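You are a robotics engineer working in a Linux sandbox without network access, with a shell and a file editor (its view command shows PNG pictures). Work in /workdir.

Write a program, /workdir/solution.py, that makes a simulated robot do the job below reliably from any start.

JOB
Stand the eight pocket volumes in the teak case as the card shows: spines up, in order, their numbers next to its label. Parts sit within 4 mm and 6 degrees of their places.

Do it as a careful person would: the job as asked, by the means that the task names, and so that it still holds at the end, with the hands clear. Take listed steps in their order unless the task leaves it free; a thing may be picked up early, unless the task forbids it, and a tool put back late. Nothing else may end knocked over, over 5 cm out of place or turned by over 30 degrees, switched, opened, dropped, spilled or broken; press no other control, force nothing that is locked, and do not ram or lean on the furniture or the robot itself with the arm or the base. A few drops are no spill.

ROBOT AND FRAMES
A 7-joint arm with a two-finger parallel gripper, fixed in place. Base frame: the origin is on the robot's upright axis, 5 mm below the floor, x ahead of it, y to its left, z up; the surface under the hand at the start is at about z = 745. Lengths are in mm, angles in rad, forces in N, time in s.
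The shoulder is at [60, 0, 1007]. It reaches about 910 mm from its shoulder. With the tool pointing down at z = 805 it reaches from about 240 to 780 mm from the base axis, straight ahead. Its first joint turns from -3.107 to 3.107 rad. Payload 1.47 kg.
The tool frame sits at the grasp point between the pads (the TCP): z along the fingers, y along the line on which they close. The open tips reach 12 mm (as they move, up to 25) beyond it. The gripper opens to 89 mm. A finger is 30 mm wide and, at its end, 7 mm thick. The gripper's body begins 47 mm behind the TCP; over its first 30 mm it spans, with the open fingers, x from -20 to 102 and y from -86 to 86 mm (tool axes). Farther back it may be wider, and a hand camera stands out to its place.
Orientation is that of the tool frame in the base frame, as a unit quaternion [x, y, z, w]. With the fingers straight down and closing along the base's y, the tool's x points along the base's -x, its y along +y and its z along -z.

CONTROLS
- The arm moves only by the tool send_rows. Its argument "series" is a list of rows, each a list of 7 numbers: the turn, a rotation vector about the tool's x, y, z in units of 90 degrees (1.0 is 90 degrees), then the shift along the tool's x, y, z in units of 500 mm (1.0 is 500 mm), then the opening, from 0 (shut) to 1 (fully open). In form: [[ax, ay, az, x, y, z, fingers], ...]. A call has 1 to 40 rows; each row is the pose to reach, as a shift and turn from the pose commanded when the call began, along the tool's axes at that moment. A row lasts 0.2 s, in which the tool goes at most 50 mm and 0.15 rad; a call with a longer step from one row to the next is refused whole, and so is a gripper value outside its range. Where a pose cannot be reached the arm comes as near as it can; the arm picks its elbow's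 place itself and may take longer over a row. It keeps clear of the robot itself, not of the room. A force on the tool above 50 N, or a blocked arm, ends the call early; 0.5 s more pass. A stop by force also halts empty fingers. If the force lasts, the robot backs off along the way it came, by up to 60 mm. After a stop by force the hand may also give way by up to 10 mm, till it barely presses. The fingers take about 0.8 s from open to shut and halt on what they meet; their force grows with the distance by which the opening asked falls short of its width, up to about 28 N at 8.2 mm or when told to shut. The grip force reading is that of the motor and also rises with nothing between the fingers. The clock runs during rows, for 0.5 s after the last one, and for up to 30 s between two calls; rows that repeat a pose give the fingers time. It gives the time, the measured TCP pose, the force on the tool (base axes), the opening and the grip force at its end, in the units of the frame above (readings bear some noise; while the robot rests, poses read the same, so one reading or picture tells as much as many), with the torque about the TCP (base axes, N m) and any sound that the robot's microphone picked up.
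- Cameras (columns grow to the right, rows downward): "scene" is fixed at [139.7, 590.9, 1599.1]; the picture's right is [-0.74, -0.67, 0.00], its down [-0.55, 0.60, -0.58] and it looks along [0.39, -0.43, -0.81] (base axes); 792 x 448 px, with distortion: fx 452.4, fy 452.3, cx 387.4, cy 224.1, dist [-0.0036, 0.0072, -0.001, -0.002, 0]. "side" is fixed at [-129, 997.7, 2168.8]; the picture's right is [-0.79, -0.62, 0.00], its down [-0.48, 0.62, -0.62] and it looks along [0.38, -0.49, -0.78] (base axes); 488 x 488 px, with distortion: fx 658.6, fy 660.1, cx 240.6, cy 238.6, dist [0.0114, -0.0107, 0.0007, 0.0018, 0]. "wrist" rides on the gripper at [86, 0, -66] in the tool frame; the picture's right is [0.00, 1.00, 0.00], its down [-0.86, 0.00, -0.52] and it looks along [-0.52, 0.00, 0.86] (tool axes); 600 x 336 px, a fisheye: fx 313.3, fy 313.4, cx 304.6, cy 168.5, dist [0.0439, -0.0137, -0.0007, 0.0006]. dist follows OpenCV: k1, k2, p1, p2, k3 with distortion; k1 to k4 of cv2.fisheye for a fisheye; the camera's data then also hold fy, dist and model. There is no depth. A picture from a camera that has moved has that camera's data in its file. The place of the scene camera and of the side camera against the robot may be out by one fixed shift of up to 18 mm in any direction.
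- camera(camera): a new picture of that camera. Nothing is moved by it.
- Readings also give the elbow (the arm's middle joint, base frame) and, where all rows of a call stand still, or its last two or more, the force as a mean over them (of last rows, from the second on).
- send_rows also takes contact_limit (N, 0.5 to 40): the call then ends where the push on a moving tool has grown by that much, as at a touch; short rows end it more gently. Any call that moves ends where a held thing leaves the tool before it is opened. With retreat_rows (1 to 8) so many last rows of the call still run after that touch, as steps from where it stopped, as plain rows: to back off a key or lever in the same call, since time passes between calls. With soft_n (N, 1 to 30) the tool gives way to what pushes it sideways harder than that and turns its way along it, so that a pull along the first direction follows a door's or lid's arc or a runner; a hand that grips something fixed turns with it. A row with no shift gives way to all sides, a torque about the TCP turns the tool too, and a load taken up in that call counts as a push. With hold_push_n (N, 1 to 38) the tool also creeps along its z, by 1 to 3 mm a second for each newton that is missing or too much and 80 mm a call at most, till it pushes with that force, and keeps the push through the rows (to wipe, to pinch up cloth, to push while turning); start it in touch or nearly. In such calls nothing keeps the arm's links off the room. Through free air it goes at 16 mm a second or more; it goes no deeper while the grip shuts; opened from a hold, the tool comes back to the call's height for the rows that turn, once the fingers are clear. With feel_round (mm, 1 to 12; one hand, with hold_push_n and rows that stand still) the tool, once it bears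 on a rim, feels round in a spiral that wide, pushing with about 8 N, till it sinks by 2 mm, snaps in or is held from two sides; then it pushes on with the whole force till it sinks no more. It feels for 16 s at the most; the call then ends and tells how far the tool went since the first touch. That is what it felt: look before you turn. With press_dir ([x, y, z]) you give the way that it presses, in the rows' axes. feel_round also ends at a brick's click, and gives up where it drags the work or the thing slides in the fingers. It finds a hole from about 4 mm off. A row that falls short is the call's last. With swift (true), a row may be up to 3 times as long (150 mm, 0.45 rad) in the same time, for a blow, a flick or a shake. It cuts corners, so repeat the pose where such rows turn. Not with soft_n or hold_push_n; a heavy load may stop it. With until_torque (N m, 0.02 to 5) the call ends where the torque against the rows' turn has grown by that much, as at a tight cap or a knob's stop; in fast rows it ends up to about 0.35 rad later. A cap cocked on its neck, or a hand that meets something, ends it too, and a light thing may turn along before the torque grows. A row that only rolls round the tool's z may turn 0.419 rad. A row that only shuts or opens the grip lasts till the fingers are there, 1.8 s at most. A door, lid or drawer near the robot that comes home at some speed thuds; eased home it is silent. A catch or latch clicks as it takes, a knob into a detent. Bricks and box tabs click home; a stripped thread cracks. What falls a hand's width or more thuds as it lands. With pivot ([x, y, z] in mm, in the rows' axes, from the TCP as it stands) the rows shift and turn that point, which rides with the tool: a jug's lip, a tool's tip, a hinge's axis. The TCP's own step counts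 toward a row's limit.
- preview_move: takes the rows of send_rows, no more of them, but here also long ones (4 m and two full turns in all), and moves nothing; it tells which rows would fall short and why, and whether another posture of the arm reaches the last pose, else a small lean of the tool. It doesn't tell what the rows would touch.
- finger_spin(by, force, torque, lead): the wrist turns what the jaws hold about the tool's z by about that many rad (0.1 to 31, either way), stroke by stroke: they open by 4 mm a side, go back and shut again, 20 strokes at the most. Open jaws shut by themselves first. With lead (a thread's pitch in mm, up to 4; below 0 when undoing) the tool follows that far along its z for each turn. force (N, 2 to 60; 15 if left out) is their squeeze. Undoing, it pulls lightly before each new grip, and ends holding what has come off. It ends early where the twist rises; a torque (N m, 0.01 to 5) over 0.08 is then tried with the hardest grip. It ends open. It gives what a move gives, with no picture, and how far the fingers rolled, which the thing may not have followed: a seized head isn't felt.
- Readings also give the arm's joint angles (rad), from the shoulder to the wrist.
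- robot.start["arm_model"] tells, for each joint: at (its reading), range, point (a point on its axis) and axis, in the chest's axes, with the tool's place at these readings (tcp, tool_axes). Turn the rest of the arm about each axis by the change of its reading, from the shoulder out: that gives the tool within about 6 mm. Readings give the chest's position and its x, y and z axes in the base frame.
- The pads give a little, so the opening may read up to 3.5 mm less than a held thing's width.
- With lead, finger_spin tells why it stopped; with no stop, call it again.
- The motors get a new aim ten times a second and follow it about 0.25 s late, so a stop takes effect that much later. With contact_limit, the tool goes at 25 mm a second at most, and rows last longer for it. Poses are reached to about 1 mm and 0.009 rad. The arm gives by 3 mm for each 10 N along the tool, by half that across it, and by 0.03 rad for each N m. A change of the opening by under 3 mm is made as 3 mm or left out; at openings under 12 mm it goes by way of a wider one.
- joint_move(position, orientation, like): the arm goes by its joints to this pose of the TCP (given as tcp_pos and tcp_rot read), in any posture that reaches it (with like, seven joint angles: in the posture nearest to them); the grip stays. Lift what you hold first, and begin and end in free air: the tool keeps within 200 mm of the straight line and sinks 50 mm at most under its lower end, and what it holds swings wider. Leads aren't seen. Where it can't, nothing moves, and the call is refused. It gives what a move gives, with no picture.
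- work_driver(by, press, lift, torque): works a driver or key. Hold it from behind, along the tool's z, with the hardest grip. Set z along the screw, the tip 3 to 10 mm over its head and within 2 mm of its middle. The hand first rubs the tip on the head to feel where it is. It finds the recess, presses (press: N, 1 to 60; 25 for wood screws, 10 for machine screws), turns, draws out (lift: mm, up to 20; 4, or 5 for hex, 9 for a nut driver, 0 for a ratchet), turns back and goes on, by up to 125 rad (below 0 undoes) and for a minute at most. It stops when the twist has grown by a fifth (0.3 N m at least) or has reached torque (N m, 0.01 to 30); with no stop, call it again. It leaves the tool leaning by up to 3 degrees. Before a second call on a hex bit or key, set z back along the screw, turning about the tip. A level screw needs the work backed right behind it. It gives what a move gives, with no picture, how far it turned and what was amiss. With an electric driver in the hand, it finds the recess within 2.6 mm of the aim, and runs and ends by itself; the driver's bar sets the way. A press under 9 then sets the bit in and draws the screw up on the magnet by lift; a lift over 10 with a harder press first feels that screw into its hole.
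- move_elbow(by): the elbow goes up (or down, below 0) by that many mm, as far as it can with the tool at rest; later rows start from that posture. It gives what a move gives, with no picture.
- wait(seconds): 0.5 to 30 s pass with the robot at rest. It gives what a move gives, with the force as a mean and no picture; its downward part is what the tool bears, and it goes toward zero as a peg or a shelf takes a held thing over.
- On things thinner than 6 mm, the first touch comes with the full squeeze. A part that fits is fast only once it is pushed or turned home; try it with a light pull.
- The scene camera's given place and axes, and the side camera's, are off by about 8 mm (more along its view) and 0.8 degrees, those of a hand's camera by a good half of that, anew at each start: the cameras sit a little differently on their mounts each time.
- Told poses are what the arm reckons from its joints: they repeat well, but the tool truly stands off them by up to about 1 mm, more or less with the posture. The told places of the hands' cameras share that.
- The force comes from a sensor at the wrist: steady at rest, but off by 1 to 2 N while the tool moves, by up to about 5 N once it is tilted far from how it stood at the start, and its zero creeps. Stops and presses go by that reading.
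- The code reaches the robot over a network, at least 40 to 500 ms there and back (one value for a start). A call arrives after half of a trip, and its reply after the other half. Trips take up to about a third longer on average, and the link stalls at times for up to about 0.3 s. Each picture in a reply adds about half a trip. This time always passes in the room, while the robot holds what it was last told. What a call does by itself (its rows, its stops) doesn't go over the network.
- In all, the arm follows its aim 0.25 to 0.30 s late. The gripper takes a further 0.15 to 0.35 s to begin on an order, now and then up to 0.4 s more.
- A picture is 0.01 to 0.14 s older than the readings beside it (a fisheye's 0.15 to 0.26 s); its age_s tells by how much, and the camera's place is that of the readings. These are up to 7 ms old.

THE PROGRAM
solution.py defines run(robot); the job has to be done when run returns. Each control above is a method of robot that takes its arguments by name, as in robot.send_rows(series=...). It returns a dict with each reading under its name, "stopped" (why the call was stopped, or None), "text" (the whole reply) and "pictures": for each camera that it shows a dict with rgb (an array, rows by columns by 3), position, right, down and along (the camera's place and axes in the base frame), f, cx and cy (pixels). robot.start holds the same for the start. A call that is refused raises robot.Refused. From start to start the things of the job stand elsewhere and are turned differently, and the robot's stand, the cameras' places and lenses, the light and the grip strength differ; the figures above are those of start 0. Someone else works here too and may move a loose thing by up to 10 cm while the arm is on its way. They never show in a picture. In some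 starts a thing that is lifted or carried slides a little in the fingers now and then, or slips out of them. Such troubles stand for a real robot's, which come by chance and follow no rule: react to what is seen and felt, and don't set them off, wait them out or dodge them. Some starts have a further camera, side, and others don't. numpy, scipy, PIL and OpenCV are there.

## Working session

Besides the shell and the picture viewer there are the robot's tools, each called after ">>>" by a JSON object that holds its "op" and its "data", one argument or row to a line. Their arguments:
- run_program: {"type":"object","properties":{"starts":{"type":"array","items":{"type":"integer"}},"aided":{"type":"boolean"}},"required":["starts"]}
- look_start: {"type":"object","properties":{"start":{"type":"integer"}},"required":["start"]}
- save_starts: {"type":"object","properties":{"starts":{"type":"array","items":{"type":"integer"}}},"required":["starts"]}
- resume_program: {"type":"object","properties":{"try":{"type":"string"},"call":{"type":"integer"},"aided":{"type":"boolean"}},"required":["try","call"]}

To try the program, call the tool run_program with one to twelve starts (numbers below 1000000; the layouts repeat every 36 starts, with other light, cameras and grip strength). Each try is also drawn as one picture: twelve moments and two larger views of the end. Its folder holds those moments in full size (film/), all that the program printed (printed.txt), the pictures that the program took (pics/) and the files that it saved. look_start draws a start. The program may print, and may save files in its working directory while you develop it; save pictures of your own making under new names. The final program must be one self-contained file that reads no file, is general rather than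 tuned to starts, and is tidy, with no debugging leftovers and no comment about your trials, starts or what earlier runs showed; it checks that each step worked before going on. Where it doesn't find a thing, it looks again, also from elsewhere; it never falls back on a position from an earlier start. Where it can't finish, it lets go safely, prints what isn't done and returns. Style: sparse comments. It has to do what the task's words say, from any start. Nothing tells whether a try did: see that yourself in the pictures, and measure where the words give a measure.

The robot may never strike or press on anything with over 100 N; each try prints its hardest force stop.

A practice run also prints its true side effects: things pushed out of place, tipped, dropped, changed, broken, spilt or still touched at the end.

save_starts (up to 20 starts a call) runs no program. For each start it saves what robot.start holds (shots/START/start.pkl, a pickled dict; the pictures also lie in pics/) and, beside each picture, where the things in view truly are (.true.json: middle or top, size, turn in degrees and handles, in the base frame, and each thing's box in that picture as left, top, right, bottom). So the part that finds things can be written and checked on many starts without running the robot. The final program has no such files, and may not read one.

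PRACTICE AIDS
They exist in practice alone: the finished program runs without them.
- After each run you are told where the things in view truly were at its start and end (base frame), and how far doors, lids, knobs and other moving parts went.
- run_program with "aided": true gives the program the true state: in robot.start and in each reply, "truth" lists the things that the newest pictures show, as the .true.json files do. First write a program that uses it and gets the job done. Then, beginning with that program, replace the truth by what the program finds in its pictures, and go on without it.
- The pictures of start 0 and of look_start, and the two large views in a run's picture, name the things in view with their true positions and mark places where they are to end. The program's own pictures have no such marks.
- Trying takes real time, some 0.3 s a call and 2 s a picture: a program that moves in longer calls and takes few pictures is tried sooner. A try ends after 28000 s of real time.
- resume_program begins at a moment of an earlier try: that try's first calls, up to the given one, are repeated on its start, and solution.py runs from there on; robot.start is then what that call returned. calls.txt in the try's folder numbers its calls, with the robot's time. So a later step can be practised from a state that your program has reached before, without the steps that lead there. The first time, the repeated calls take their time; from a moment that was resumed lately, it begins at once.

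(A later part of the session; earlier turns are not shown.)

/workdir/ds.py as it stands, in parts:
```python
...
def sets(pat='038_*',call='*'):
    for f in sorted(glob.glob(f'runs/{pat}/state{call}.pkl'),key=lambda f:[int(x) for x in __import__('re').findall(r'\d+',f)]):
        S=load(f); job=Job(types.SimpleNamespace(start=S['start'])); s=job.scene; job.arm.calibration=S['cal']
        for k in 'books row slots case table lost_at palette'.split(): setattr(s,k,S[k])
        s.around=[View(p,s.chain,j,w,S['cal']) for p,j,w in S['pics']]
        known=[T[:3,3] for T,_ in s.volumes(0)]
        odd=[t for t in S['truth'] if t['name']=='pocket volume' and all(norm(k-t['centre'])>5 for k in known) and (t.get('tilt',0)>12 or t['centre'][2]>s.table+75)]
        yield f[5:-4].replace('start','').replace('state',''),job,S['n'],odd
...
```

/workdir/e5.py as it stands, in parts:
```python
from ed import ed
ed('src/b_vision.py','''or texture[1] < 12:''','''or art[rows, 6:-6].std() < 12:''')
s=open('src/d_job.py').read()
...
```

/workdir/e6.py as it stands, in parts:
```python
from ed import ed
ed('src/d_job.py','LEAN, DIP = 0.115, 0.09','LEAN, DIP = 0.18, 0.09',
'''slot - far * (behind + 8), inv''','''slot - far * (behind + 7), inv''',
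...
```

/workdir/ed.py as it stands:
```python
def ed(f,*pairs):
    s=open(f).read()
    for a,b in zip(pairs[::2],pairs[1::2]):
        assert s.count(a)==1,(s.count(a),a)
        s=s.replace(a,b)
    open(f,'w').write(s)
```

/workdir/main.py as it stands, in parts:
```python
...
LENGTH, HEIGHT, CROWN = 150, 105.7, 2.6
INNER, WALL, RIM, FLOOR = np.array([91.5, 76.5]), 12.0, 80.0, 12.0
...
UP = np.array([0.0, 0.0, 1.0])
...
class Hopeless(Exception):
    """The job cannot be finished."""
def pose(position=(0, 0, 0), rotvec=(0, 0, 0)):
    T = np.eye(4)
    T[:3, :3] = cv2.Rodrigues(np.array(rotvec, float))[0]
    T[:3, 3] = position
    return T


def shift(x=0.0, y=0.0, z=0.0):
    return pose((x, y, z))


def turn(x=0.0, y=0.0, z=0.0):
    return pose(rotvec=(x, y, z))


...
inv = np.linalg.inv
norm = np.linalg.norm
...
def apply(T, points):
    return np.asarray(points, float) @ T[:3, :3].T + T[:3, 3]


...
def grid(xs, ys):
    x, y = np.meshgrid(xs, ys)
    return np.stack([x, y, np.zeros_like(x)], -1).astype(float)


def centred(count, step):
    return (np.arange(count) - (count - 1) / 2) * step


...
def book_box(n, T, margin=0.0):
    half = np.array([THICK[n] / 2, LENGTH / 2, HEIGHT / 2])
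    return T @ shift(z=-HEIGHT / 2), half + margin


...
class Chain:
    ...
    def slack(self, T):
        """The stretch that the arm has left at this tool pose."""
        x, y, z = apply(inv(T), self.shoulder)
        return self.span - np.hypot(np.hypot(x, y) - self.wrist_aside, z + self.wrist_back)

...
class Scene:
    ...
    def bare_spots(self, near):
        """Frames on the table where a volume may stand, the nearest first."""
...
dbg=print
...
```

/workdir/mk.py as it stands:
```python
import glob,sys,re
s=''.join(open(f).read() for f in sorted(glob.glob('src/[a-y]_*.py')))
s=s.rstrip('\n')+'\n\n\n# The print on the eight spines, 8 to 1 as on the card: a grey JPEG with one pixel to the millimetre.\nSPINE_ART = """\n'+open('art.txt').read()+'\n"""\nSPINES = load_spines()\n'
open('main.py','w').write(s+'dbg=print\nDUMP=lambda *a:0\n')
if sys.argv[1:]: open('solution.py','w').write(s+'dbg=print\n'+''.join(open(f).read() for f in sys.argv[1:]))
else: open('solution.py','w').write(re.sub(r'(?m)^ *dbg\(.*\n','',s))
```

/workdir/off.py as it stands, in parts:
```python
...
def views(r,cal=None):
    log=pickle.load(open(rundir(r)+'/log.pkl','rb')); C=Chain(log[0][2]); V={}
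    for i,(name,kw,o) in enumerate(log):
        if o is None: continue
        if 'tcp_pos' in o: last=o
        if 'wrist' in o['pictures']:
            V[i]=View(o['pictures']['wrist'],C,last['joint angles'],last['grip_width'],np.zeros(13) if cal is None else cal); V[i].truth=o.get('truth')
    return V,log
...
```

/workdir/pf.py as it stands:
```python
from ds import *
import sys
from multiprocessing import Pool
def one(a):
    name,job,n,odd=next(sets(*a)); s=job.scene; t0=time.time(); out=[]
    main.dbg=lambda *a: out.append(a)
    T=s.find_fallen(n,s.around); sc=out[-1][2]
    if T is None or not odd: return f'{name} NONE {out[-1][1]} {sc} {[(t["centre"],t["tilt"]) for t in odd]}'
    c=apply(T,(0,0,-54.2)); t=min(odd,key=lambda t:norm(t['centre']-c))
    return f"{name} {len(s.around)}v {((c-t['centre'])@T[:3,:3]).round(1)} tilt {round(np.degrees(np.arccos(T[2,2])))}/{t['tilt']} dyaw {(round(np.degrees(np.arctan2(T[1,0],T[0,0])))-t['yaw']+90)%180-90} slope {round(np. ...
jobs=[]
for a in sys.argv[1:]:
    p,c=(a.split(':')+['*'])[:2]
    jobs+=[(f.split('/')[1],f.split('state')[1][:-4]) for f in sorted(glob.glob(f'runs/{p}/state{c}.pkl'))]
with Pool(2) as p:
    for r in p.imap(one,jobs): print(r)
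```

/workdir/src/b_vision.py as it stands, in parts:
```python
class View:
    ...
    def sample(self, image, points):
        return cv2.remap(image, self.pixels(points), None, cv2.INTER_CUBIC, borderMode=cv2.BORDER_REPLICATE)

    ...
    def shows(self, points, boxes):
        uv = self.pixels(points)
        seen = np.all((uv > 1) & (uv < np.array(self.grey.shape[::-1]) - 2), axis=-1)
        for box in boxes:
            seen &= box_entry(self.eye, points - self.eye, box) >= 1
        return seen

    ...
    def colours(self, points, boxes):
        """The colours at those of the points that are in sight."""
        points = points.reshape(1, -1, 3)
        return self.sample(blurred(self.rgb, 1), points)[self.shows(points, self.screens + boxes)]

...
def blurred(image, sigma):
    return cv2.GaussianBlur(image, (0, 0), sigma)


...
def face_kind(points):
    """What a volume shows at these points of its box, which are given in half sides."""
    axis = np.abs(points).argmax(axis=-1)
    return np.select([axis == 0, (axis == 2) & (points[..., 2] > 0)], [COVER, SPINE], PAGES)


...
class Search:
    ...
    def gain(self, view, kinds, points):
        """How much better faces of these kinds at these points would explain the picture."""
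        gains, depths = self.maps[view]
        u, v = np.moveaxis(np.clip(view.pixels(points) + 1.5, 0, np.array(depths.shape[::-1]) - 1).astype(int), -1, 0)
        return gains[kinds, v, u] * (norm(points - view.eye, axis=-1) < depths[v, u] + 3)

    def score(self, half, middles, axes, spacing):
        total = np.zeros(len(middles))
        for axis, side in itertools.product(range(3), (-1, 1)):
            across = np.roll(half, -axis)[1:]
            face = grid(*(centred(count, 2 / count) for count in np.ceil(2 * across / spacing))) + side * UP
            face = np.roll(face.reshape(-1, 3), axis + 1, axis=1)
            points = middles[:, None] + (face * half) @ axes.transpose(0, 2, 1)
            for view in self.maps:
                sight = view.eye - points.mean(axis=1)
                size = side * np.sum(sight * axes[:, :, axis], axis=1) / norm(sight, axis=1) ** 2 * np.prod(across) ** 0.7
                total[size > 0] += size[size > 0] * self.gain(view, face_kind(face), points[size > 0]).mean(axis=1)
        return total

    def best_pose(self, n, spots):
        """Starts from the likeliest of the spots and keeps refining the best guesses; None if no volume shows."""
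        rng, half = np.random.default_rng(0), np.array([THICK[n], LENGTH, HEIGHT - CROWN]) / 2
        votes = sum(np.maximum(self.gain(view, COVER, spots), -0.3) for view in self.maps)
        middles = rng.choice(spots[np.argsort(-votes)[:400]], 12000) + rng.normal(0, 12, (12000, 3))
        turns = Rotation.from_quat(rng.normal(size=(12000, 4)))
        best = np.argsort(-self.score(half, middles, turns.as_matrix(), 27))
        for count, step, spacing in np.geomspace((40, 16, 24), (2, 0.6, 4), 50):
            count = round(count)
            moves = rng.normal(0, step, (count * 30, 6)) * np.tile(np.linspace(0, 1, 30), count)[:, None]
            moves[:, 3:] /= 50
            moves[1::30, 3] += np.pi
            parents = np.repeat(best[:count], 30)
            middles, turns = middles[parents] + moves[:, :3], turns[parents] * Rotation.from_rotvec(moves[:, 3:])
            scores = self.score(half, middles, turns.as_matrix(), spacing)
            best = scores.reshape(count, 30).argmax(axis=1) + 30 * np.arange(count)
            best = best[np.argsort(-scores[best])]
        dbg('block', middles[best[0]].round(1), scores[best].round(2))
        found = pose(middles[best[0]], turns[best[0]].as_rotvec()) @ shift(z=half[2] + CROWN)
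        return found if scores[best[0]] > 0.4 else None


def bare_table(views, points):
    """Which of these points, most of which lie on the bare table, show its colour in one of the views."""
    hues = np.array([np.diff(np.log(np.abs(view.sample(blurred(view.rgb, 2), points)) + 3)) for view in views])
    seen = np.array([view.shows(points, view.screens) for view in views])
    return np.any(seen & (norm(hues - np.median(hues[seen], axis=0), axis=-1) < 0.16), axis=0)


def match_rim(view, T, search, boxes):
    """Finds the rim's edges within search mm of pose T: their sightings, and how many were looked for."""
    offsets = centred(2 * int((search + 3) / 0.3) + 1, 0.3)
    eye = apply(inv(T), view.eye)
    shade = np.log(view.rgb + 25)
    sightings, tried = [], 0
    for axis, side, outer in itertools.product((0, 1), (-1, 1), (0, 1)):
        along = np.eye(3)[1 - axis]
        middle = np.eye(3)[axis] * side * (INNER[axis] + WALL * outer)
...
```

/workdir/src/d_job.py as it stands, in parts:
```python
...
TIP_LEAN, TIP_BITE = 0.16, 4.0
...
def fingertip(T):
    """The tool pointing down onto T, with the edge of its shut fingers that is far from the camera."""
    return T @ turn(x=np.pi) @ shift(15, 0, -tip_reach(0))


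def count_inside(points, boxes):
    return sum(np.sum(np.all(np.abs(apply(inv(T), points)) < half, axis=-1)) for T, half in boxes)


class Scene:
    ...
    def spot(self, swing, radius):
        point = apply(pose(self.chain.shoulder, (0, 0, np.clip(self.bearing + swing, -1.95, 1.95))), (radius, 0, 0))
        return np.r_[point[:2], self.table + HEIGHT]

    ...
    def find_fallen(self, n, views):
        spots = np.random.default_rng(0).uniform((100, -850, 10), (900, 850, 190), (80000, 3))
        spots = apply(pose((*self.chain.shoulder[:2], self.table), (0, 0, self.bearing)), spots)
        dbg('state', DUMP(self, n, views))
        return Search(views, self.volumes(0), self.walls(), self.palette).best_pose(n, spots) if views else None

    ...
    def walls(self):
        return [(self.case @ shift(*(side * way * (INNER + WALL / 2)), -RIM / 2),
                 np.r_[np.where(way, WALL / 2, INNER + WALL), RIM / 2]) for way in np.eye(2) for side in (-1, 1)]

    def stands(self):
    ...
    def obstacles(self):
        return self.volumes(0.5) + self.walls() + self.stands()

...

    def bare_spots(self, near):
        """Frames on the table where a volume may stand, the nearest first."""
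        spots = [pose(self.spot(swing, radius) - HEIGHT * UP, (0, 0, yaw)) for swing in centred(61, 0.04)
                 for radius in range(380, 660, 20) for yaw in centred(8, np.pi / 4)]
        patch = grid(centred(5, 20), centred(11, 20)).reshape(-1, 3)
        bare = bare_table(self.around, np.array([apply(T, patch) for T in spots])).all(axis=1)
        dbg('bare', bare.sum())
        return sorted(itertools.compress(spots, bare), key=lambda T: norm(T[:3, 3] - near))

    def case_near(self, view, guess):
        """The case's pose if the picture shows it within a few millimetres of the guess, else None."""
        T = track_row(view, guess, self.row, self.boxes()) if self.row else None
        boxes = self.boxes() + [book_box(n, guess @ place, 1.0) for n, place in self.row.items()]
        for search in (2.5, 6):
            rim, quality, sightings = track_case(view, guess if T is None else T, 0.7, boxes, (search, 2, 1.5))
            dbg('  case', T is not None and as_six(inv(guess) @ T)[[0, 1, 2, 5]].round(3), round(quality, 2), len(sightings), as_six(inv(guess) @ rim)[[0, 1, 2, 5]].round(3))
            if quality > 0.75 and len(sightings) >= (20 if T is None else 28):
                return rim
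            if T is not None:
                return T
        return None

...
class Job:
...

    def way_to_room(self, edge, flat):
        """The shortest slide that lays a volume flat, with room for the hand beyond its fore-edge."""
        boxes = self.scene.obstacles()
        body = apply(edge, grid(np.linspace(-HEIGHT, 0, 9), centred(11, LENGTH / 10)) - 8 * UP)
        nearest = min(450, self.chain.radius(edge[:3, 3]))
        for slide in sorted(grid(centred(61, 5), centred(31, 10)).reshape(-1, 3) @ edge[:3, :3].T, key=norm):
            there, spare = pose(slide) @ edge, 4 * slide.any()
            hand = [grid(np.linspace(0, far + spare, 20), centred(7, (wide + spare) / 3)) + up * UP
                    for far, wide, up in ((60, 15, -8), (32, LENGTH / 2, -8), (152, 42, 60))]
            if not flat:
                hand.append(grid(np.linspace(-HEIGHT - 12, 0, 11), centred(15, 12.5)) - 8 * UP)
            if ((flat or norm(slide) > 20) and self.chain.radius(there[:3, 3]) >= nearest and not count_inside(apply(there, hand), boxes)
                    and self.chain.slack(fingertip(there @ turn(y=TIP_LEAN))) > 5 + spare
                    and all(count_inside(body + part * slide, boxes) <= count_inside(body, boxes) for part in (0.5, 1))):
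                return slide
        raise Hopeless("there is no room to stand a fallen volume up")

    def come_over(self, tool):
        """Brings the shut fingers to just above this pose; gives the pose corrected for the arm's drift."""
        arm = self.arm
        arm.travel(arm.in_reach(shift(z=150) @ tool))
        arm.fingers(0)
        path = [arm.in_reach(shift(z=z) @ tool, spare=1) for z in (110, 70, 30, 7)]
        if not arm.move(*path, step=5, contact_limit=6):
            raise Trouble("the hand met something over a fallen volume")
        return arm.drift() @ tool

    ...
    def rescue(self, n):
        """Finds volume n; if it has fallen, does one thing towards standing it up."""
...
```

View /workdir/v/g.png

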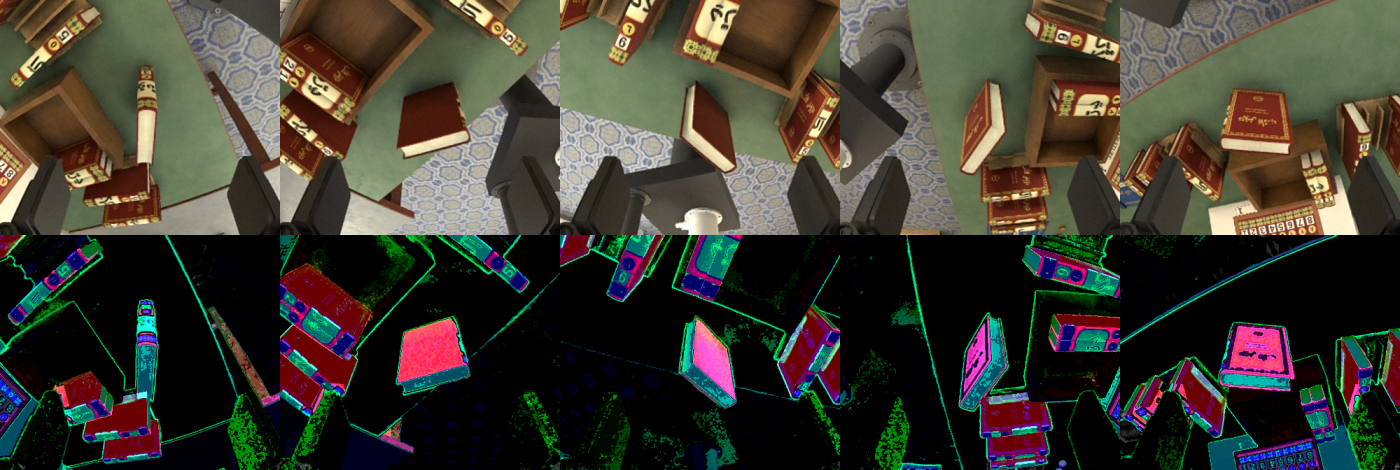

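```bash
cd /workdir && python3 - <<'E'
from ed import ed
ed('src/b_vision.py','def score(self, half, middles, axes, spacing):','def score(self, half, middles, axes, spacing):\n        """Sums the gains over the faces in sight; a coarse spacing also forgives more."""',
'''                total[size > 0] += size[size > 0] * self.gain(view, face_kind(face), points[size > 0]).mean(axis=1)
''','''                gains = np.maximum(self.gain(view, face_kind(face), points[size > 0]), -(11 / spacing) ** 2)
                total[size > 0] += size[size > 0] * gains.mean(axis=1)
''','COVER, spots), -0.3)','COVER, spots), -0.15)','scores[best[0]] > 0.4','scores[best[0]] > 0.6')
E
python3 mk.py dbg.py exp_drop.py;OMP_NUM_THREADS=1 OPENBLAS_NUM_THREADS=1 python3 pf.py '03[78]_*'
python3 - <<'E'
from ds import *
for name,job,n,odd in sets('038_start[02]'):
    s=job.scene
    if len(s.around)<8: print(name); s.bare_spots(np.zeros(3))
E
```

```text
037_0/74 5v [-2.9 -0.9 -0.9] tilt 120/118 dyaw 0.0 slope 30 [2.77 2.77] 5s
037_1/142 5v [-1.6  0.3 -1.5] tilt 90/90 dyaw -72.0 slope 0 [2.88 2.87] 5s
037_10/65 5v [ 1.8  1.  -2.9] tilt 90/90 dyaw 0.0 slope 31 [2.95 2.92] 5s
037_12/110 5v [ 2.   0.4 -2.5] tilt 65/65 dyaw 0.0 slope 25 [3.55 3.55] 5s
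037_2/36 5v [ 1.1 -2.7 -2.4] tilt 0/0 dyaw -1.0 slope 90 [1.64 1.6 ] 5s
037_3/200 5v [ 1.3  1.8 -3.3] tilt 1/1 dyaw 0.0 slope 90 [2.07 2.06] 5s
037_4/84 4v [ 1.7  0.4 -4.6] tilt 1/1 dyaw 1.0 slope 89 [1.15 1.12] 4s
037_5/133 5v [-9.5 -0.3 -2.1] tilt 32/47 dyaw 1.0 slope 58 [2.33 2.32] 5s
037_6/75 5v [ 2.3  2.1 -2.5] tilt 29/32 dyaw 1.0 slope 68 [1.41 1.37] 5s
037_7/177 5v [ 1.1  0.2 -1.1] tilt 100/99 dyaw 2.0 slope 19 [2.82 2.81] 5s
037_8/53 5v [-0.2  4.3 -1.2] tilt 90/90 dyaw 0.0 slope 90 [1.79 1.78] 5s
037_9/128 5v [ 1.1  0.  -1.1] tilt 90/90 dyaw 0.0 slope 35 [3.45 3.45] 5s
038_0/164 7v [-0.4 -0.8 -1. ] tilt 33/34 dyaw 0.0 slope 57 [3.24 3.24] 6s
038_0/191 7v [ 1.9  0.1 -2.9] tilt 1/1 dyaw 0.0 slope 89 [2.3  2.29] 6s
038_0/217 13v [-224.1   81.4  174.8] tilt 157/1 dyaw -26.0 slope 71 [0.81 0.8 ] 12s
038_2/41 7v [-0.3  0.  -2.2] tilt 1/0 dyaw -1.0 slope 89 [2.17 2.17] 7s
038_6/117 7v [-0.3  1.  -0.1] tilt 90/90 dyaw 0.0 slope 90 [0.84 0.78] 7s
038_6/143 NONE [521.7 689.7 866.5] [0.24 0.16] [([207.0, 426.0, 820.0], 90)]
038_6/80 7v [ 2.   1.5 -3. ] tilt 28/31 dyaw 1.0 slope 69 [1.79 1.76] 7s
038_6/90 5v [ 2.9  0.3 -3.1] tilt 27/31 dyaw 2.0 slope 70 [1.11 1.1 ] 5s
038_8/120 13v [ 2.2 -0.2  0.7] tilt 90/90 dyaw -1.0 slope 89 [1.98 1.97] 12s
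038_8/130 5v [1.  2.5 0. ] tilt 90/90 dyaw -1.0 slope 89 [1.64 1.64] 5s
038_8/58 7v [-0.5  5.7 -1.2] tilt 90/90 dyaw -1.0 slope 90 [2.04 2.03] 6s
038_8/68 5v [ 1.2 -2.4 -0.6] tilt 89/90 dyaw -1.0 slope 90 [1.73 1.72] 5s
038_8/94 7v [1.5 0.5 0.3] tilt 90/90 dyaw -1.0 slope 89 [2.06 2.04] 6s
038_0/164
bare 8
038_0/191
bare 0
038_2/41
bare 0
```

```bash
cd /workdir && cat > c4.py <<'E'
from ds import *
ims=[]
for pat,c in (('038_start0','191'),('038_start2','41'),('038_start6','90'),('037_start4','*'),('037_start1','*'),('037_start9','*'),('037_start8','*'),('037_start7','*')):
  for name,job,n,odd in sets(pat,c):
    s=job.scene; V,log=views((int(pat[:3]),int(pat[9:])),job.arm.calibration); s.views=list(V.values())[1:8]
    F=pose((60,0,s.table),(0,0,s.bearing)); P=apply(F,grid(np.arange(300,800,4),np.arange(-600,600,4)))
    b=bare_table(s.views+s.around,P); im=np.dstack([b*120]*3).astype(np.uint8)
    for T in s.bare_spots(np.zeros(3)):
        p=(inv(F)@T)[:2,3]; im[int((p[1]+600)/4)%300,int((p[0]-300)/4)]=(0,255,0)
    ims.append(cv2.resize(im,None,fx=1.5,fy=1.5))
mosaic(ims,8,'v/g.png')
E
python3 - <<'E'
from ed import ed
ed('src/d_job.py','grid(centred(5, 20), centred(11, 20))','grid(centred(4, 18), centred(11, 18))','bare_table(self.around,','bare_table(self.views + self.around,')
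ed('src/b_vision.py','scores[best[0]] > 0.6','scores[best[0]] > 0.5')
E
python3 mk.py dbg.py exp_drop.py; python3 c4.py
```

```text
bare 0
bare 2
bare 304
bare 978
bare 842
bare 4
bare 268
bare 202
```

View /workdir/v/g.png

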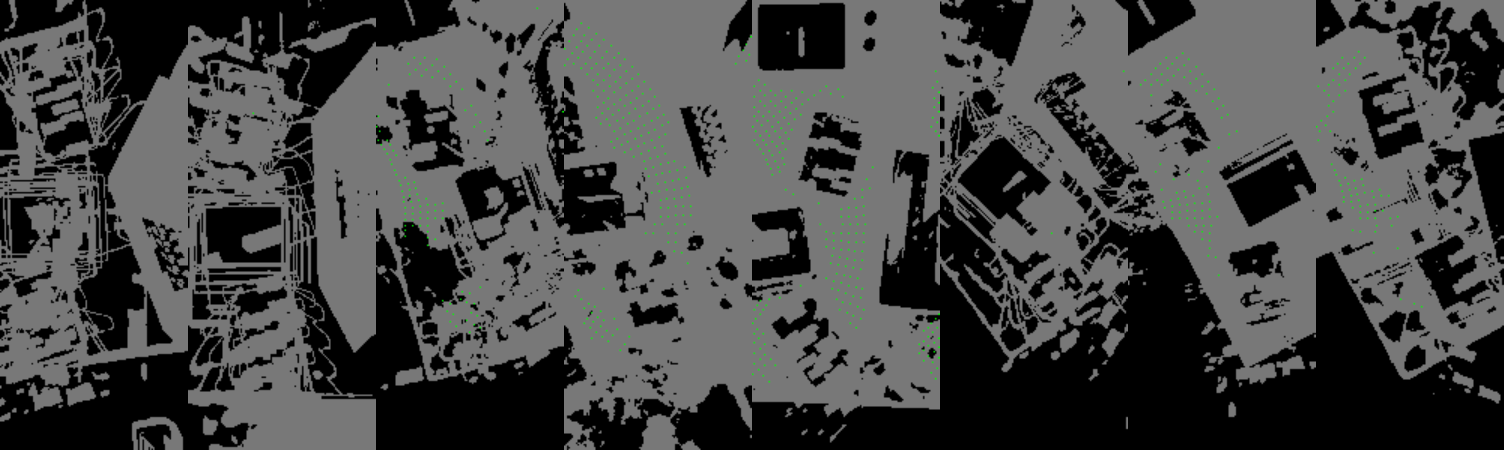

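```bash
cd /workdir && python3 - <<'E'
def cut(s,a,b,new):
    i=s.index(a); j=s.index(b,i); return s[:i]+new+s[j:]
f='src/b_vision.py'; s=open(f).read()
s=cut(s,'def bare_table','def match_rim','''def same_hue(views, points, sample, boxes):
    """Which of the points have the hue of the sample points, in most of the views that show them."""
    def hue(rgb):
        return np.diff(np.log(np.abs(rgb) + 3))

    wanted = np.median(hue(np.concatenate([view.colours(sample, boxes) for view in views])), axis=0)
    votes = 0
    for view in views:
        alike = norm(hue(view.sample(blurred(view.rgb, 2), points)) - wanted, axis=-1) < 0.17
        votes = votes + view.shows(points, view.screens + boxes) * (alike - 0.55)
    return votes > 0


''')
open(f,'w').write(s)
f='src/d_job.py'; s=open(f).read()
s=cut(s,'    def bare_spots','    def case_near','''    def bare_table(self):
        """A test for whether points lie over the bare table."""
        boxes = self.obstacles() + [book_box(3, T) for T in self.slots]
        beside = apply(self.case @ shift(z=-RIM), grid(centred(28, 10), centred(25, 10)))
        ticks = np.arange(-500, 1000, 10)
        bare = same_hue(self.views + self.around, grid(ticks, ticks) + self.table * UP, beside, boxes)
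        return lambda points: ndimage.map_coordinates(bare, (points.T[1::-1] - ticks[0]) / 10, order=0).T

    def bare_spots(self, near):
        """Frames on the table where a volume may stand, the nearest first."""
        spots = [pose(self.spot(swing, radius) - HEIGHT * UP, (0, 0, yaw)) for swing in centred(61, 0.04)
                 for radius in range(380, 660, 20) for yaw in centred(8, np.pi / 4)]
        patch = grid(centred(5, 15), centred(13, 15)).reshape(-1, 3)
        bare = self.bare_table()(np.array([apply(T, patch) for T in spots])).all(axis=1)
        dbg('bare', bare.sum())
        return sorted(itertools.compress(spots, bare), key=lambda T: norm(T[:3, 3] - near))

''')
open(f,'w').write(s)
E
python3 mk.py dbg.py exp_drop.py; sed -i 's/bare_table(s.views+s.around,P)/s.bare_table()(P)/' c4.py; time python3 c4.py
```

```text
bare 340
bare 0
bare 0
bare 0
bare 516
bare 0
bare 0
bare 208
real	0m18.940s
user	0m18.520s
sys	0m0.455s
```

View /workdir/v/g.png

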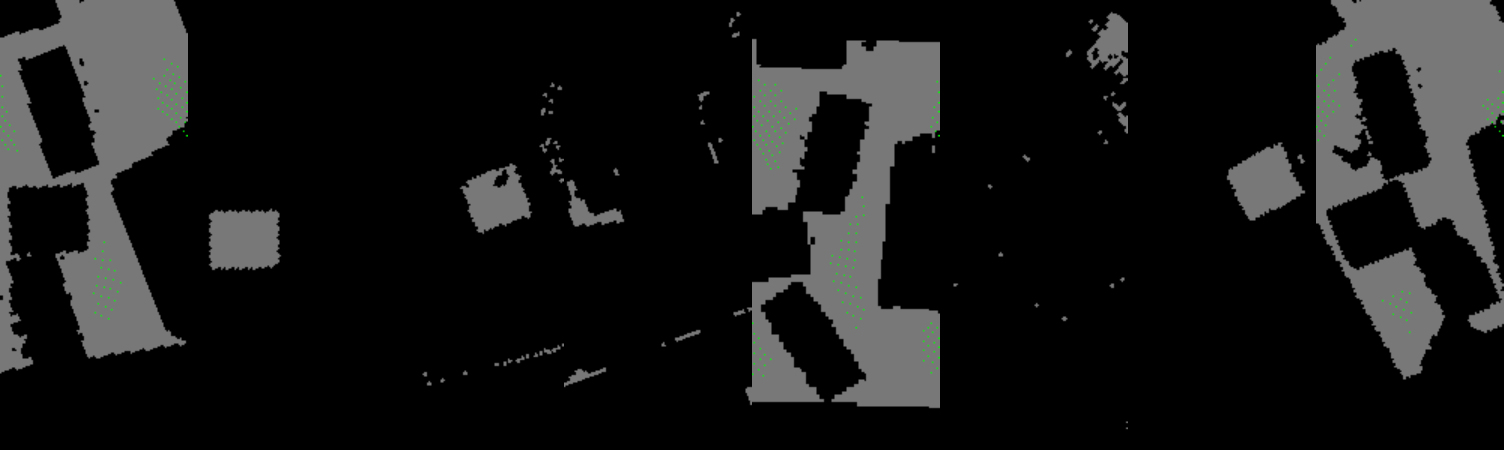

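```bash
cd /workdir && python3 - <<'E'
from ed import ed
ed('src/d_job.py','''        return [(self.case @ shift(*(side * way * (INNER + WALL / 2)), -RIM / 2),
                 np.r_[np.where(way, WALL / 2, INNER + WALL), RIM / 2]) for way in np.eye(2) for side in (-1, 1)]
''','''        sides = [(self.case @ shift(*(side * way * (INNER + WALL / 2)), -RIM / 2),
                  np.r_[np.where(way, WALL / 2, INNER + WALL), RIM / 2]) for way in np.eye(2) for side in (-1, 1)]
        return sides + [(self.case @ shift(z=FLOOR / 2 - RIM), np.r_[INNER, FLOOR / 2])]
''','''        boxes = self.scene.obstacles()
        body''','''        boxes, bare = self.scene.obstacles(), self.scene.bare_table()
        body''','''            if ((flat or norm(slide) > 20) and self.chain.radius(there[:3, 3]) >= nearest and not count_inside(apply(there, hand), boxes)
''','''            fresh = np.any(np.abs(apply(inv(edge), body + slide)[..., :2] + (HEIGHT / 2, 0)) > (75, 100), axis=-1)
            if ((flat or norm(slide) > 20) and self.chain.radius(there[:3, 3]) >= nearest
                    and not count_inside(apply(there, hand), boxes) and np.mean(fresh & ~bare(body + slide)) < 0.12
''')
E
python3 mk.py dbg.py exp_drop.py; python3 c4.py; cat > c5.py <<'E'
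from ds import *
import sys
for a in sys.argv[1:]:
  for name,job,n,odd in sets(*a.split(':')):
    s=job.scene
    if len(s.around)>8: continue
    V,log=views((int(name[:3]),int(name[4:].split('/')[0])),job.arm.calibration); s.views=list(V.values())[1:8]
    job.far = 1 if apply(inv(s.case), s.chain.shoulder)[0] < 0 else -1
    out=[]; main.dbg=lambda *a: out.append(' '.join(map(str,a)))
    T=s.find_fallen(n,s.around); s.seek=lambda n:T; out.clear(); t0=time.time()
    job.pinch=lambda *a:0; job.drag=lambda e,sl:out.append(f'DRAG {sl.round()} down {e[:2,2].round(2)}'); job.tip_up=lambda *a:out.append('TIP'); job.push_upright=lambda n:out.append('PUSH')
    try: job.rescue(n)
    except Hopeless as e: out.append(str(e))
    print(name,' | '.join(o.split('yaw')[0] for o in out),f'{time.time()-t0:.0f}s')
E
python3 c5.py '037_*' '038_start0'
```

```text
bare 332
bare 276
bare 238
bare 400
bare 504
bare 248
bare 20
bare 206Traceback (most recent call last):
  File "/workdir/c5.py", line 12, in <module>
    try: job.rescue(n)
         ~~~~~~~~~~^^^
  File "/workdir/main.py", line 1268, in rescue
    elif (slide := self.way_to_room(lying, flat)).any():
                   ~~~~~~~~~~~~~~~~^^^^^^^^^^^^^
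  File "/workdir/main.py", line 1132, in way_to_room
    and not count_inside(apply(there, hand), boxes) and np.mean(fresh & ~bare(body + slide)) < 0.12
                         ~~~~~^^^^^^^^^^^^^
  File "/workdir/main.py", line 69, in apply
    return np.asarray(points, float) @ T[:3, :3].T + T[:3, 3]
           ~~~~~~~~~~^^^^^^^^^^^^^^^
ValueError: setting an array element with a sequence. The requested array has an inhomogeneous shape after 1 dimensions. The detected shape was (4,) + inhomogeneous part.
```

```bash
cd /workdir && python3 - <<'E'
def cut(s,a,b,new):
    i=s.index(a); j=s.index(b,i); return s[:i]+new+s[j:]
f='src/d_job.py'; s=open(f).read()
s=cut(s,'    def way_to_room','    def come_over','''    def way_to_room(self, edge, flat):
        """The shortest slide over the bare table that lays a volume flat, with room for the hand at its fore-edge."""
        boxes, bare = self.scene.obstacles(), self.scene.bare_table()
        body = apply(edge, grid(np.linspace(-HEIGHT, 0, 9), centred(11, LENGTH / 10)) - 12 * UP)
        nearest = min(450, self.chain.radius(edge[:3, 3]))
        crowded, covered = count_inside(body, boxes), bare(body).mean()
        for slide in sorted(grid(centred(71, 5), centred(41, 10)).reshape(-1, 3) @ edge[:3, :3].T, key=norm):
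            there, spare = pose(slide) @ edge, 4 * slide.any()
            needed = [(60, 15, -12), (32, LENGTH / 2, -12), (152, 42, 60)] + [(-HEIGHT - 12, 80, -12)] * (not flat)
            room = [grid(np.linspace(0, far + spare, 20), centred(9, (wide + spare) / 4)) + up * UP for far, wide, up in needed]
            fresh = np.any(np.abs(apply(inv(edge), body + slide)[..., :2] + (HEIGHT / 2, 0)) > (75, 100), axis=-1)
            if ((flat or norm(slide) > 20) and self.chain.radius(there[:3, 3]) >= nearest
                    and self.chain.slack(fingertip(there @ turn(y=TIP_LEAN))) > 5 + spare
                    and np.mean(fresh & ~bare(body + slide)) < 0.12 and not count_inside(apply(there, room), boxes)
                    and all(count_inside(body + part * slide, boxes) <= crowded for part in (0.3, 0.6, 1))):
                return slide
        raise Hopeless("there is no room to stand a fallen volume up")

''').replace("crowded, covered = count_inside(body, boxes), bare(body).mean()","crowded = count_inside(body, boxes)")
open(f,'w').write(s)
E
python3 mk.py dbg.py exp_drop.py; python3 c5.py '037_*' '038_start0'
```

```text
037_0/74 fallen [371.  503.6 778.5] tilt [120.  30.]  | bare 246 | DRAG [150.   2.   0.] down [-0.05  0.5 ] 3s
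037_1/142 fallen [508.1 266.7 789.4] tilt [90.  0.]  | bare 504 | DRAG [180. -13.   0.] down [0. 0.] 3s
037_2/36 fallen [571.9 121.9 898. ] tilt [ 0. 90.]  | bare 230 | pinch [ 0.    0.    0.12  2.22 -2.22 -0.  ] [-0. -0. -1.] [611.29 180.9  838.98  -0.    -0.    -1.96] 1s
037_3/200 fallen [483.3 234.4 912.1] tilt [ 1. 90.]  | bare 132 | pinch [ 0.    0.    0.09  2.22 -2.22 -0.  ] [-0.01  0.01 -1.  ] [611.59 282.81 851.84   0.     0.    -0.39] 1s
037_4/84 fallen [517.4 144.8 897.8] tilt [ 1. 89.]  | bare 400 | pinch [ 0.    0.    0.02  2.22 -2.22 -0.  ] [-0.01 -0.01 -1.  ] [631.73 182.24 836.46   0.     0.    -0.39] 1s
037_5/133 fallen [173.2 399.3 782.4] tilt [32. 58.]  | PUSH 0s
037_6/75 fallen [ 72.9 641.3 816.5] tilt [29. 68.]  | bare 166 | pinch [ 0.   50.    0.02  2.22 -2.22 -0.  ] [ 0.48 -0.09 -0.87] [161.81 509.9  849.79  -0.    -0.    -1.96] 1s
037_7/177 fallen [430.5 310.1 777.9] tilt [100.  19.]  | bare 206 | there is no room to stand a fallen volume up 3s
037_8/53 fallen [548.2 487.8 821.3] tilt [90. 90.]  | bare 20 | pinch [ -0.    75.18 -53.     1.21  -1.21   1.21] [ 0.  0. -1.] [488.75 446.3  815.99   1.    -1.49  -1.49] 1s
037_9/128 fallen [577.7 142.4 797.2] tilt [91. 35.]  | bare 248 | DRAG [ 40. -34.   0.] down [ 0.33 -0.47] 3s
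037_10/65 fallen [481.4 288.5 783.8] tilt [90. 31.]  | bare 208 | DRAG [114. -44.   0.] down [0.5  0.12] 3s
037_12/110 fallen [440.4 433.  767.1] tilt [63. 27.]  | bare 22 | DRAG [125.  62.   0.] down [ 0.21 -0.4 ] 3s
038_0/164 fallen [573.   51.  792.9] tilt [33. 57.]  | bare 332 | pinch [ -0.   -56.52  -0.67  -2.08  -2.08  -0.27] [-0.06 -0.58 -0.81] [455.93 -56.97 850.22  -0.    -0.    -2.75] 1s
038_0/191 fallen [472.7 203.1 911.1] tilt [ 1. 89.]  | bare 332 | pinch [ 0.    0.    0.19  2.22 -2.22 -0.  ] [-0.02 -0.   -1.  ] [541.13 286.53 850.22  -0.    -0.    -1.96] 1s
```

```bash
cd /workdir && python3 - <<'E'
from ed import ed
ed('src/d_job.py','''        return sorted(itertools.compress(spots, bare), key=lambda T: norm(T[:3, 3] - near))
''','''        return sorted(itertools.compress(spots, bare),
                      key=lambda T: norm(T[:3, 3] - near) + 2 * max(500, self.chain.radius(T[:3, 3])))
''','may stand, the nearest first.','may stand, the handiest first.')
E
python3 mk.py dbg.py exp_drop.py
```

```text
(no output)
```

>>> {"op": "run_program", "data": {
  "starts": [0,1,2,5,6,8,10,11],
  "aided": true
}}

```text
start 0: the program ran to its end; ended at 1299 s after 486 calls; force stops 0; side effects: none; picture: runs/039_start0/film.png
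truly, at the start (base frame, mm): teak book case middle [465.0, 142.0, 785.0], turned 19.0 degrees; pocket volume middle [364.0, 451.0, 807.0], turned -85.0 degrees; pocket volume middle [369.0, 398.0, 807.0], turned 95.0 degrees; pocket volume middle [373.0, 344.0, 807.0], turned -85.0 degrees; pocket volume middle [378.0, 290.0, 807.0], turned -85.0 degrees; pocket volume middle [587.0, -25.0, 807.0], turned -85.0 degrees; pocket volume middle [591.0, -79.0, 807.0], turned 95.0 degrees; pocket volume middle [595.0, -133.0, 807.0], turned -85.0 degrees; pocket volume middle [600.0, -187.0, 807.0], turned -85.0 degrees; sorting stand middle [593.0, -106.0, 764.0], turned -85.0 degrees
truly, at the end (base frame, mm): teak book case middle [465.0, 142.0, 785.0], turned 19.0 degrees; pocket volume middle [498.0, 152.0, 809.0], turned 19.0 degrees; pocket volume middle [369.0, 396.0, 807.0], turned 95.0 degrees; pocket volume middle [540.0, 168.0, 809.0], turned 19.0 degrees; pocket volume middle [377.0, 289.0, 807.0], turned -85.0 degrees; pocket volume middle [587.0, -24.0, 807.0], turned -85.0 degrees; pocket volume middle [520.0, 160.0, 809.0], turned 19.0 degrees; pocket volume middle [595.0, -133.0, 807.0], turned -85.0 degrees; pocket volume middle [583.0, 41.0, 797.0], turned -90.0 degrees; sorting stand middle [593.0, -107.0, 764.0], turned -85.0 degrees; picture card middle [770.0, 313.0, 878.0], turned -95.0 degrees

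start 1: the program ran to its end; ended at 4630 s after 1441 calls; force stops 0; side effects: none; picture: runs/039_start1/film.png
truly, at the start (base frame, mm): teak book case middle [403.0, 50.0, 780.0], turned -9.0 degrees; pocket volume middle [570.0, 372.0, 802.0], turned -125.0 degrees; pocket volume middle [540.0, 328.0, 802.0], turned 55.0 degrees; pocket volume middle [509.0, 284.0, 802.0], turned -125.0 degrees; pocket volume middle [478.0, 239.0, 802.0], turned -125.0 degrees; pocket volume middle [551.0, -116.0, 802.0], turned -78.0 degrees; pocket volume middle [562.0, -169.0, 802.0], turned 102.0 degrees; pocket volume middle [574.0, -221.0, 802.0], turned -78.0 degrees; pocket volume middle [585.0, -274.0, 802.0], turned -78.0 degrees; sorting stand middle [568.0, -195.0, 759.0], turned -78.0 degrees; picture card middle [811.0, 4.0, 873.0], turned -84.0 degrees; sorting stand middle [524.0, 306.0, 759.0], turned -125.0 degrees
truly, at the end (base frame, mm): teak book case middle [404.0, 51.0, 780.0], turned -9.0 degrees; pocket volume middle [438.0, 46.0, 804.0], turned -9.0 degrees; pocket volume middle [518.0, 204.0, 796.0], turned -51.0 degrees; pocket volume middle [482.0, 39.0, 804.0], turned -9.0 degrees; pocket volume middle [372.0, 57.0, 804.0], turned -9.0 degrees; pocket volume middle [394.0, 53.0, 804.0], turned -9.0 degrees; pocket volume middle [460.0, 41.0, 804.0], turned -9.0 degrees; pocket volume middle [574.0, -221.0, 802.0], turned -78.0 degrees; pocket volume middle [414.0, 50.0, 804.0], turned -9.0 degrees; picture card middle [811.0, 4.0, 873.0], turned -84.0 degrees; sorting stand middle [534.0, 313.0, 759.0], turned -126.0 degrees; sorting stand middle [568.0, -195.0, 759.0], turned -78.0 degrees

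start 2: the program ran to its end; ended at 297 s after 112 calls; force stops 0; side effects: none; picture: runs/039_start2/film.png
truly, at the start (base frame, mm): teak book case middle [410.0, 283.0, 774.0], turned -147.0 degrees; pocket volume middle [302.0, 585.0, 796.0], turned -68.0 degrees; pocket volume middle [322.0, 536.0, 796.0], turned 112.0 degrees; pocket volume middle [343.0, 486.0, 796.0], turned -68.0 degrees; pocket volume middle [364.0, 436.0, 796.0], turned -68.0 degrees; pocket volume middle [494.0, 115.0, 796.0], turned -39.0 degrees; pocket volume middle [536.0, 80.0, 796.0], turned 141.0 degrees; pocket volume middle [578.0, 46.0, 796.0], turned -39.0 degrees; pocket volume middle [620.0, 12.0, 796.0], turned -39.0 degrees; sorting stand middle [557.0, 63.0, 753.0], turned -39.0 degrees; new cover middle [733.0, -179.0, 740.0], turned -57.0 degrees; thumb nut middle [870.0, -62.0, 741.0], turned -54.0 degrees
truly, at the end (base frame, mm): teak book case middle [410.0, 283.0, 774.0], turned -147.0 degrees; pocket volume middle [301.0, 589.0, 797.0], turned -67.0 degrees; pocket volume middle [405.0, 589.0, 802.0], turned 118.0 degrees; pocket volume middle [343.0, 486.0, 796.0], turned -68.0 degrees; pocket volume middle [364.0, 436.0, 796.0], turned -68.0 degrees; pocket volume middle [494.0, 115.0, 796.0], turned -39.0 degrees; pocket volume middle [536.0, 80.0, 796.0], turned 141.0 degrees; pocket volume middle [476.0, 328.0, 798.0], turned -147.0 degrees; pocket volume middle [620.0, 12.0, 796.0], turned -39.0 degrees; sorting stand middle [333.0, 511.0, 753.0], turned -68.0 degrees

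start 5: the program ran to its end; ended at 858 s after 389 calls; force stops 0; side effects: none; picture: runs/039_start5/film.png
truly, at the start (base frame, mm): teak book case middle [211.0, 443.0, 774.0], turned 49.0 degrees; pocket volume middle [-70.0, 602.0, 785.0], turned -158.0 degrees; pocket volume middle [51.0, 709.0, 796.0], turned 143.0 degrees; pocket volume middle [94.0, 676.0, 795.0], turned -37.0 degrees; pocket volume middle [137.0, 644.0, 795.0], turned -37.0 degrees; pocket volume middle [386.0, 401.0, 796.0], turned -35.0 degrees; pocket volume middle [430.0, 370.0, 796.0], turned 145.0 degrees; pocket volume middle [474.0, 340.0, 795.0], turned -35.0 degrees; pocket volume middle [519.0, 309.0, 795.0], turned -35.0 degrees; sorting stand middle [452.0, 355.0, 753.0], turned -35.0 degrees; thumb nut middle [748.0, 205.0, 741.0], turned -46.0 degrees; new cover middle [629.0, 69.0, 740.0], turned -49.0 degrees
truly, at the end (base frame, mm): teak book case middle [211.0, 444.0, 774.0], turned 49.0 degrees; pocket volume middle [233.0, 470.0, 797.0], turned 49.0 degrees; pocket volume middle [51.0, 709.0, 796.0], turned 143.0 degrees; pocket volume middle [262.0, 504.0, 797.0], turned 49.0 degrees; pocket volume middle [202.0, 607.0, 807.0], turned -123.0 degrees; pocket volume middle [180.0, 409.0, 787.0], turned 49.0 degrees; pocket volume middle [248.0, 487.0, 798.0], turned 49.0 degrees; pocket volume middle [474.0, 340.0, 795.0], turned -35.0 degrees; pocket volume middle [219.0, 451.0, 798.0], turned 49.0 degrees; sorting stand middle [452.0, 355.0, 753.0], turned -35.0 degrees; sorting stand middle [72.0, 693.0, 753.0], turned -37.0 degrees

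start 6: the program ran to its end; ended at 3022 s after 1053 calls; force stops 4, the hardest at 56 N; side effects: none; picture: runs/039_start6/film.png
truly, at the start (base frame, mm): teak book case middle [330.0, 566.0, 785.0], turned 140.0 degrees; pocket volume middle [-7.0, 574.0, 796.0], turned 149.0 degrees; pocket volume middle [110.0, 717.0, 806.0], turned 131.0 degrees; pocket volume middle [145.0, 676.0, 806.0], turned -49.0 degrees; pocket volume middle [180.0, 635.0, 806.0], turned -49.0 degrees; pocket volume middle [381.0, 377.0, 806.0], turned -31.0 degrees; pocket volume middle [428.0, 349.0, 806.0], turned 149.0 degrees; pocket volume middle [474.0, 322.0, 806.0], turned -31.0 degrees; pocket volume middle [520.0, 294.0, 806.0], turned -31.0 degrees; sorting stand middle [127.0, 696.0, 764.0], turned -49.0 degrees
truly, at the end (base frame, mm): teak book case middle [330.0, 566.0, 785.0], turned 141.0 degrees; pocket volume middle [304.0, 589.0, 808.0], turned 141.0 degrees; pocket volume middle [110.0, 717.0, 806.0], turned 130.0 degrees; pocket volume middle [269.0, 618.0, 808.0], turned 141.0 degrees; pocket volume middle [180.0, 635.0, 806.0], turned -50.0 degrees; pocket volume middle [550.0, 458.0, 754.0], turned 59.0 degrees; pocket volume middle [286.0, 603.0, 808.0], turned 141.0 degrees; pocket volume middle [477.0, 318.0, 806.0], turned -34.0 degrees; pocket volume middle [321.0, 572.0, 808.0], turned 141.0 degrees; sorting stand middle [454.0, 332.0, 764.0], turned -32.0 degrees; picture card middle [537.0, 696.0, 877.0], turned -34.0 degrees

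start 8: the program ran to its end; ended at 624 s after 249 calls; force stops 0; side effects: none; picture: runs/039_start8/film.png
truly, at the start (base frame, mm): teak book case middle [336.0, 622.0, 782.0], turned 48.0 degrees; pocket volume middle [-5.0, 709.0, 803.0], turned -28.0 degrees; pocket volume middle [43.0, 684.0, 803.0], turned 152.0 degrees; pocket volume middle [90.0, 658.0, 803.0], turned -28.0 degrees; pocket volume middle [138.0, 633.0, 803.0], turned -28.0 degrees; pocket volume middle [343.0, 417.0, 803.0], turned -44.0 degrees; pocket volume middle [382.0, 380.0, 803.0], turned 136.0 degrees; pocket volume middle [421.0, 342.0, 803.0], turned -44.0 degrees; pocket volume middle [460.0, 305.0, 803.0], turned -44.0 degrees; sorting stand middle [67.0, 671.0, 761.0], turned -28.0 degrees; sorting stand middle [401.0, 361.0, 761.0], turned -44.0 degrees
truly, at the end (base frame, mm): teak book case middle [336.0, 622.0, 782.0], turned 48.0 degrees; pocket volume middle [148.0, 793.0, 760.0], turned 62.0 degrees; pocket volume middle [41.0, 682.0, 803.0], turned 153.0 degrees; pocket volume middle [389.0, 681.0, 805.0], turned 48.0 degrees; pocket volume middle [138.0, 633.0, 803.0], turned -28.0 degrees; pocket volume middle [343.0, 418.0, 803.0], turned -44.0 degrees; pocket volume middle [375.0, 664.0, 805.0], turned 48.0 degrees; pocket volume middle [421.0, 342.0, 803.0], turned -44.0 degrees; pocket volume middle [460.0, 305.0, 803.0], turned -44.0 degrees; sorting stand middle [66.0, 671.0, 761.0], turned -28.0 degrees

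start 10: the program ran to its end; ended at 208 s after 71 calls; force stops 0; side effects: none; picture: runs/039_start10/film.png
truly, at the start (base frame, mm): teak book case middle [391.0, 438.0, 779.0], turned 123.0 degrees; pocket volume middle [79.0, 597.0, 801.0], turned -54.0 degrees; pocket volume middle [111.0, 553.0, 801.0], turned 126.0 degrees; pocket volume middle [142.0, 509.0, 801.0], turned -54.0 degrees; pocket volume middle [174.0, 465.0, 801.0], turned -54.0 degrees; pocket volume middle [435.0, 219.0, 801.0], turned -91.0 degrees; pocket volume middle [435.0, 165.0, 801.0], turned 89.0 degrees; pocket volume middle [434.0, 111.0, 801.0], turned -91.0 degrees; pocket volume middle [434.0, 57.0, 801.0], turned -91.0 degrees; sorting stand middle [435.0, 138.0, 758.0], turned -91.0 degrees; new cover middle [676.0, -87.0, 745.0], turned -59.0 degrees; thumb nut middle [817.0, 26.0, 746.0], turned -56.0 degrees; thumb nut middle [856.0, -32.0, 746.0], turned -56.0 degrees
truly, at the end (base frame, mm): teak book case middle [392.0, 438.0, 779.0], turned 123.0 degrees; pocket volume middle [79.0, 597.0, 801.0], turned -54.0 degrees; pocket volume middle [111.0, 553.0, 801.0], turned 126.0 degrees; pocket volume middle [348.0, 504.0, 803.0], turned 123.0 degrees; pocket volume middle [174.0, 465.0, 801.0], turned -54.0 degrees; pocket volume middle [435.0, 219.0, 801.0], turned -91.0 degrees; pocket volume middle [399.0, 427.0, 761.0], turned -61.0 degrees; pocket volume middle [434.0, 111.0, 801.0], turned -91.0 degrees; pocket volume middle [434.0, 57.0, 801.0], turned -91.0 degrees; sorting stand middle [126.0, 531.0, 758.0], turned -54.0 degrees; sorting stand middle [435.0, 138.0, 758.0], turned -91.0 degrees; picture card middle [660.0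, 494.0, 872.0], turned -71.0 degrees

start 11: the program ran to its end; ended at 448 s after 189 calls; force stops 0; side effects: none; picture: runs/039_start11/film.png
truly, at the start (base frame, mm): teak book case middle [313.0, 411.0, 781.0], turned 63.0 degrees; pocket volume middle [30.0, 749.0, 754.0], turned 143.0 degrees; pocket volume middle [135.0, 618.0, 802.0], turned 128.0 degrees; pocket volume middle [168.0, 575.0, 802.0], turned -52.0 degrees; pocket volume middle [201.0, 532.0, 802.0], turned -52.0 degrees; pocket volume middle [486.0, 295.0, 802.0], turned -60.0 degrees; pocket volume middle [513.0, 248.0, 802.0], turned 120.0 degrees; pocket volume middle [540.0, 202.0, 802.0], turned -60.0 degrees; pocket volume middle [566.0, 155.0, 802.0], turned -60.0 degrees; sorting stand middle [152.0, 596.0, 760.0], turned -52.0 degrees
truly, at the end (base frame, mm): teak book case middle [313.0, 411.0, 781.0], turned 63.0 degrees; pocket volume middle [30.0, 749.0, 754.0], turned 143.0 degrees; pocket volume middle [136.0, 617.0, 802.0], turned 128.0 degrees; pocket volume middle [350.0, 481.0, 804.0], turned 63.0 degrees; pocket volume middle [201.0, 532.0, 802.0], turned -52.0 degrees; pocket volume middle [485.0, 296.0, 802.0], turned -60.0 degrees; pocket volume middle [340.0, 461.0, 804.0], turned 63.0 degrees; pocket volume middle [539.0, 202.0, 802.0], turned -61.0 degrees; pocket volume middle [566.0, 155.0, 802.0], turned -60.0 degrees; thumb nut middle [816.0, 125.0, 747.0], turned -45.0 degrees; thumb nut middle [866.0, 75.0, 747.0], turned -45.0 degrees; sorting stand middle [526.0, 225.0, 760.0], turned -60.0 degrees; new cover middle [700.0, -13.0, 747.0], turned -48.0 degrees
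```

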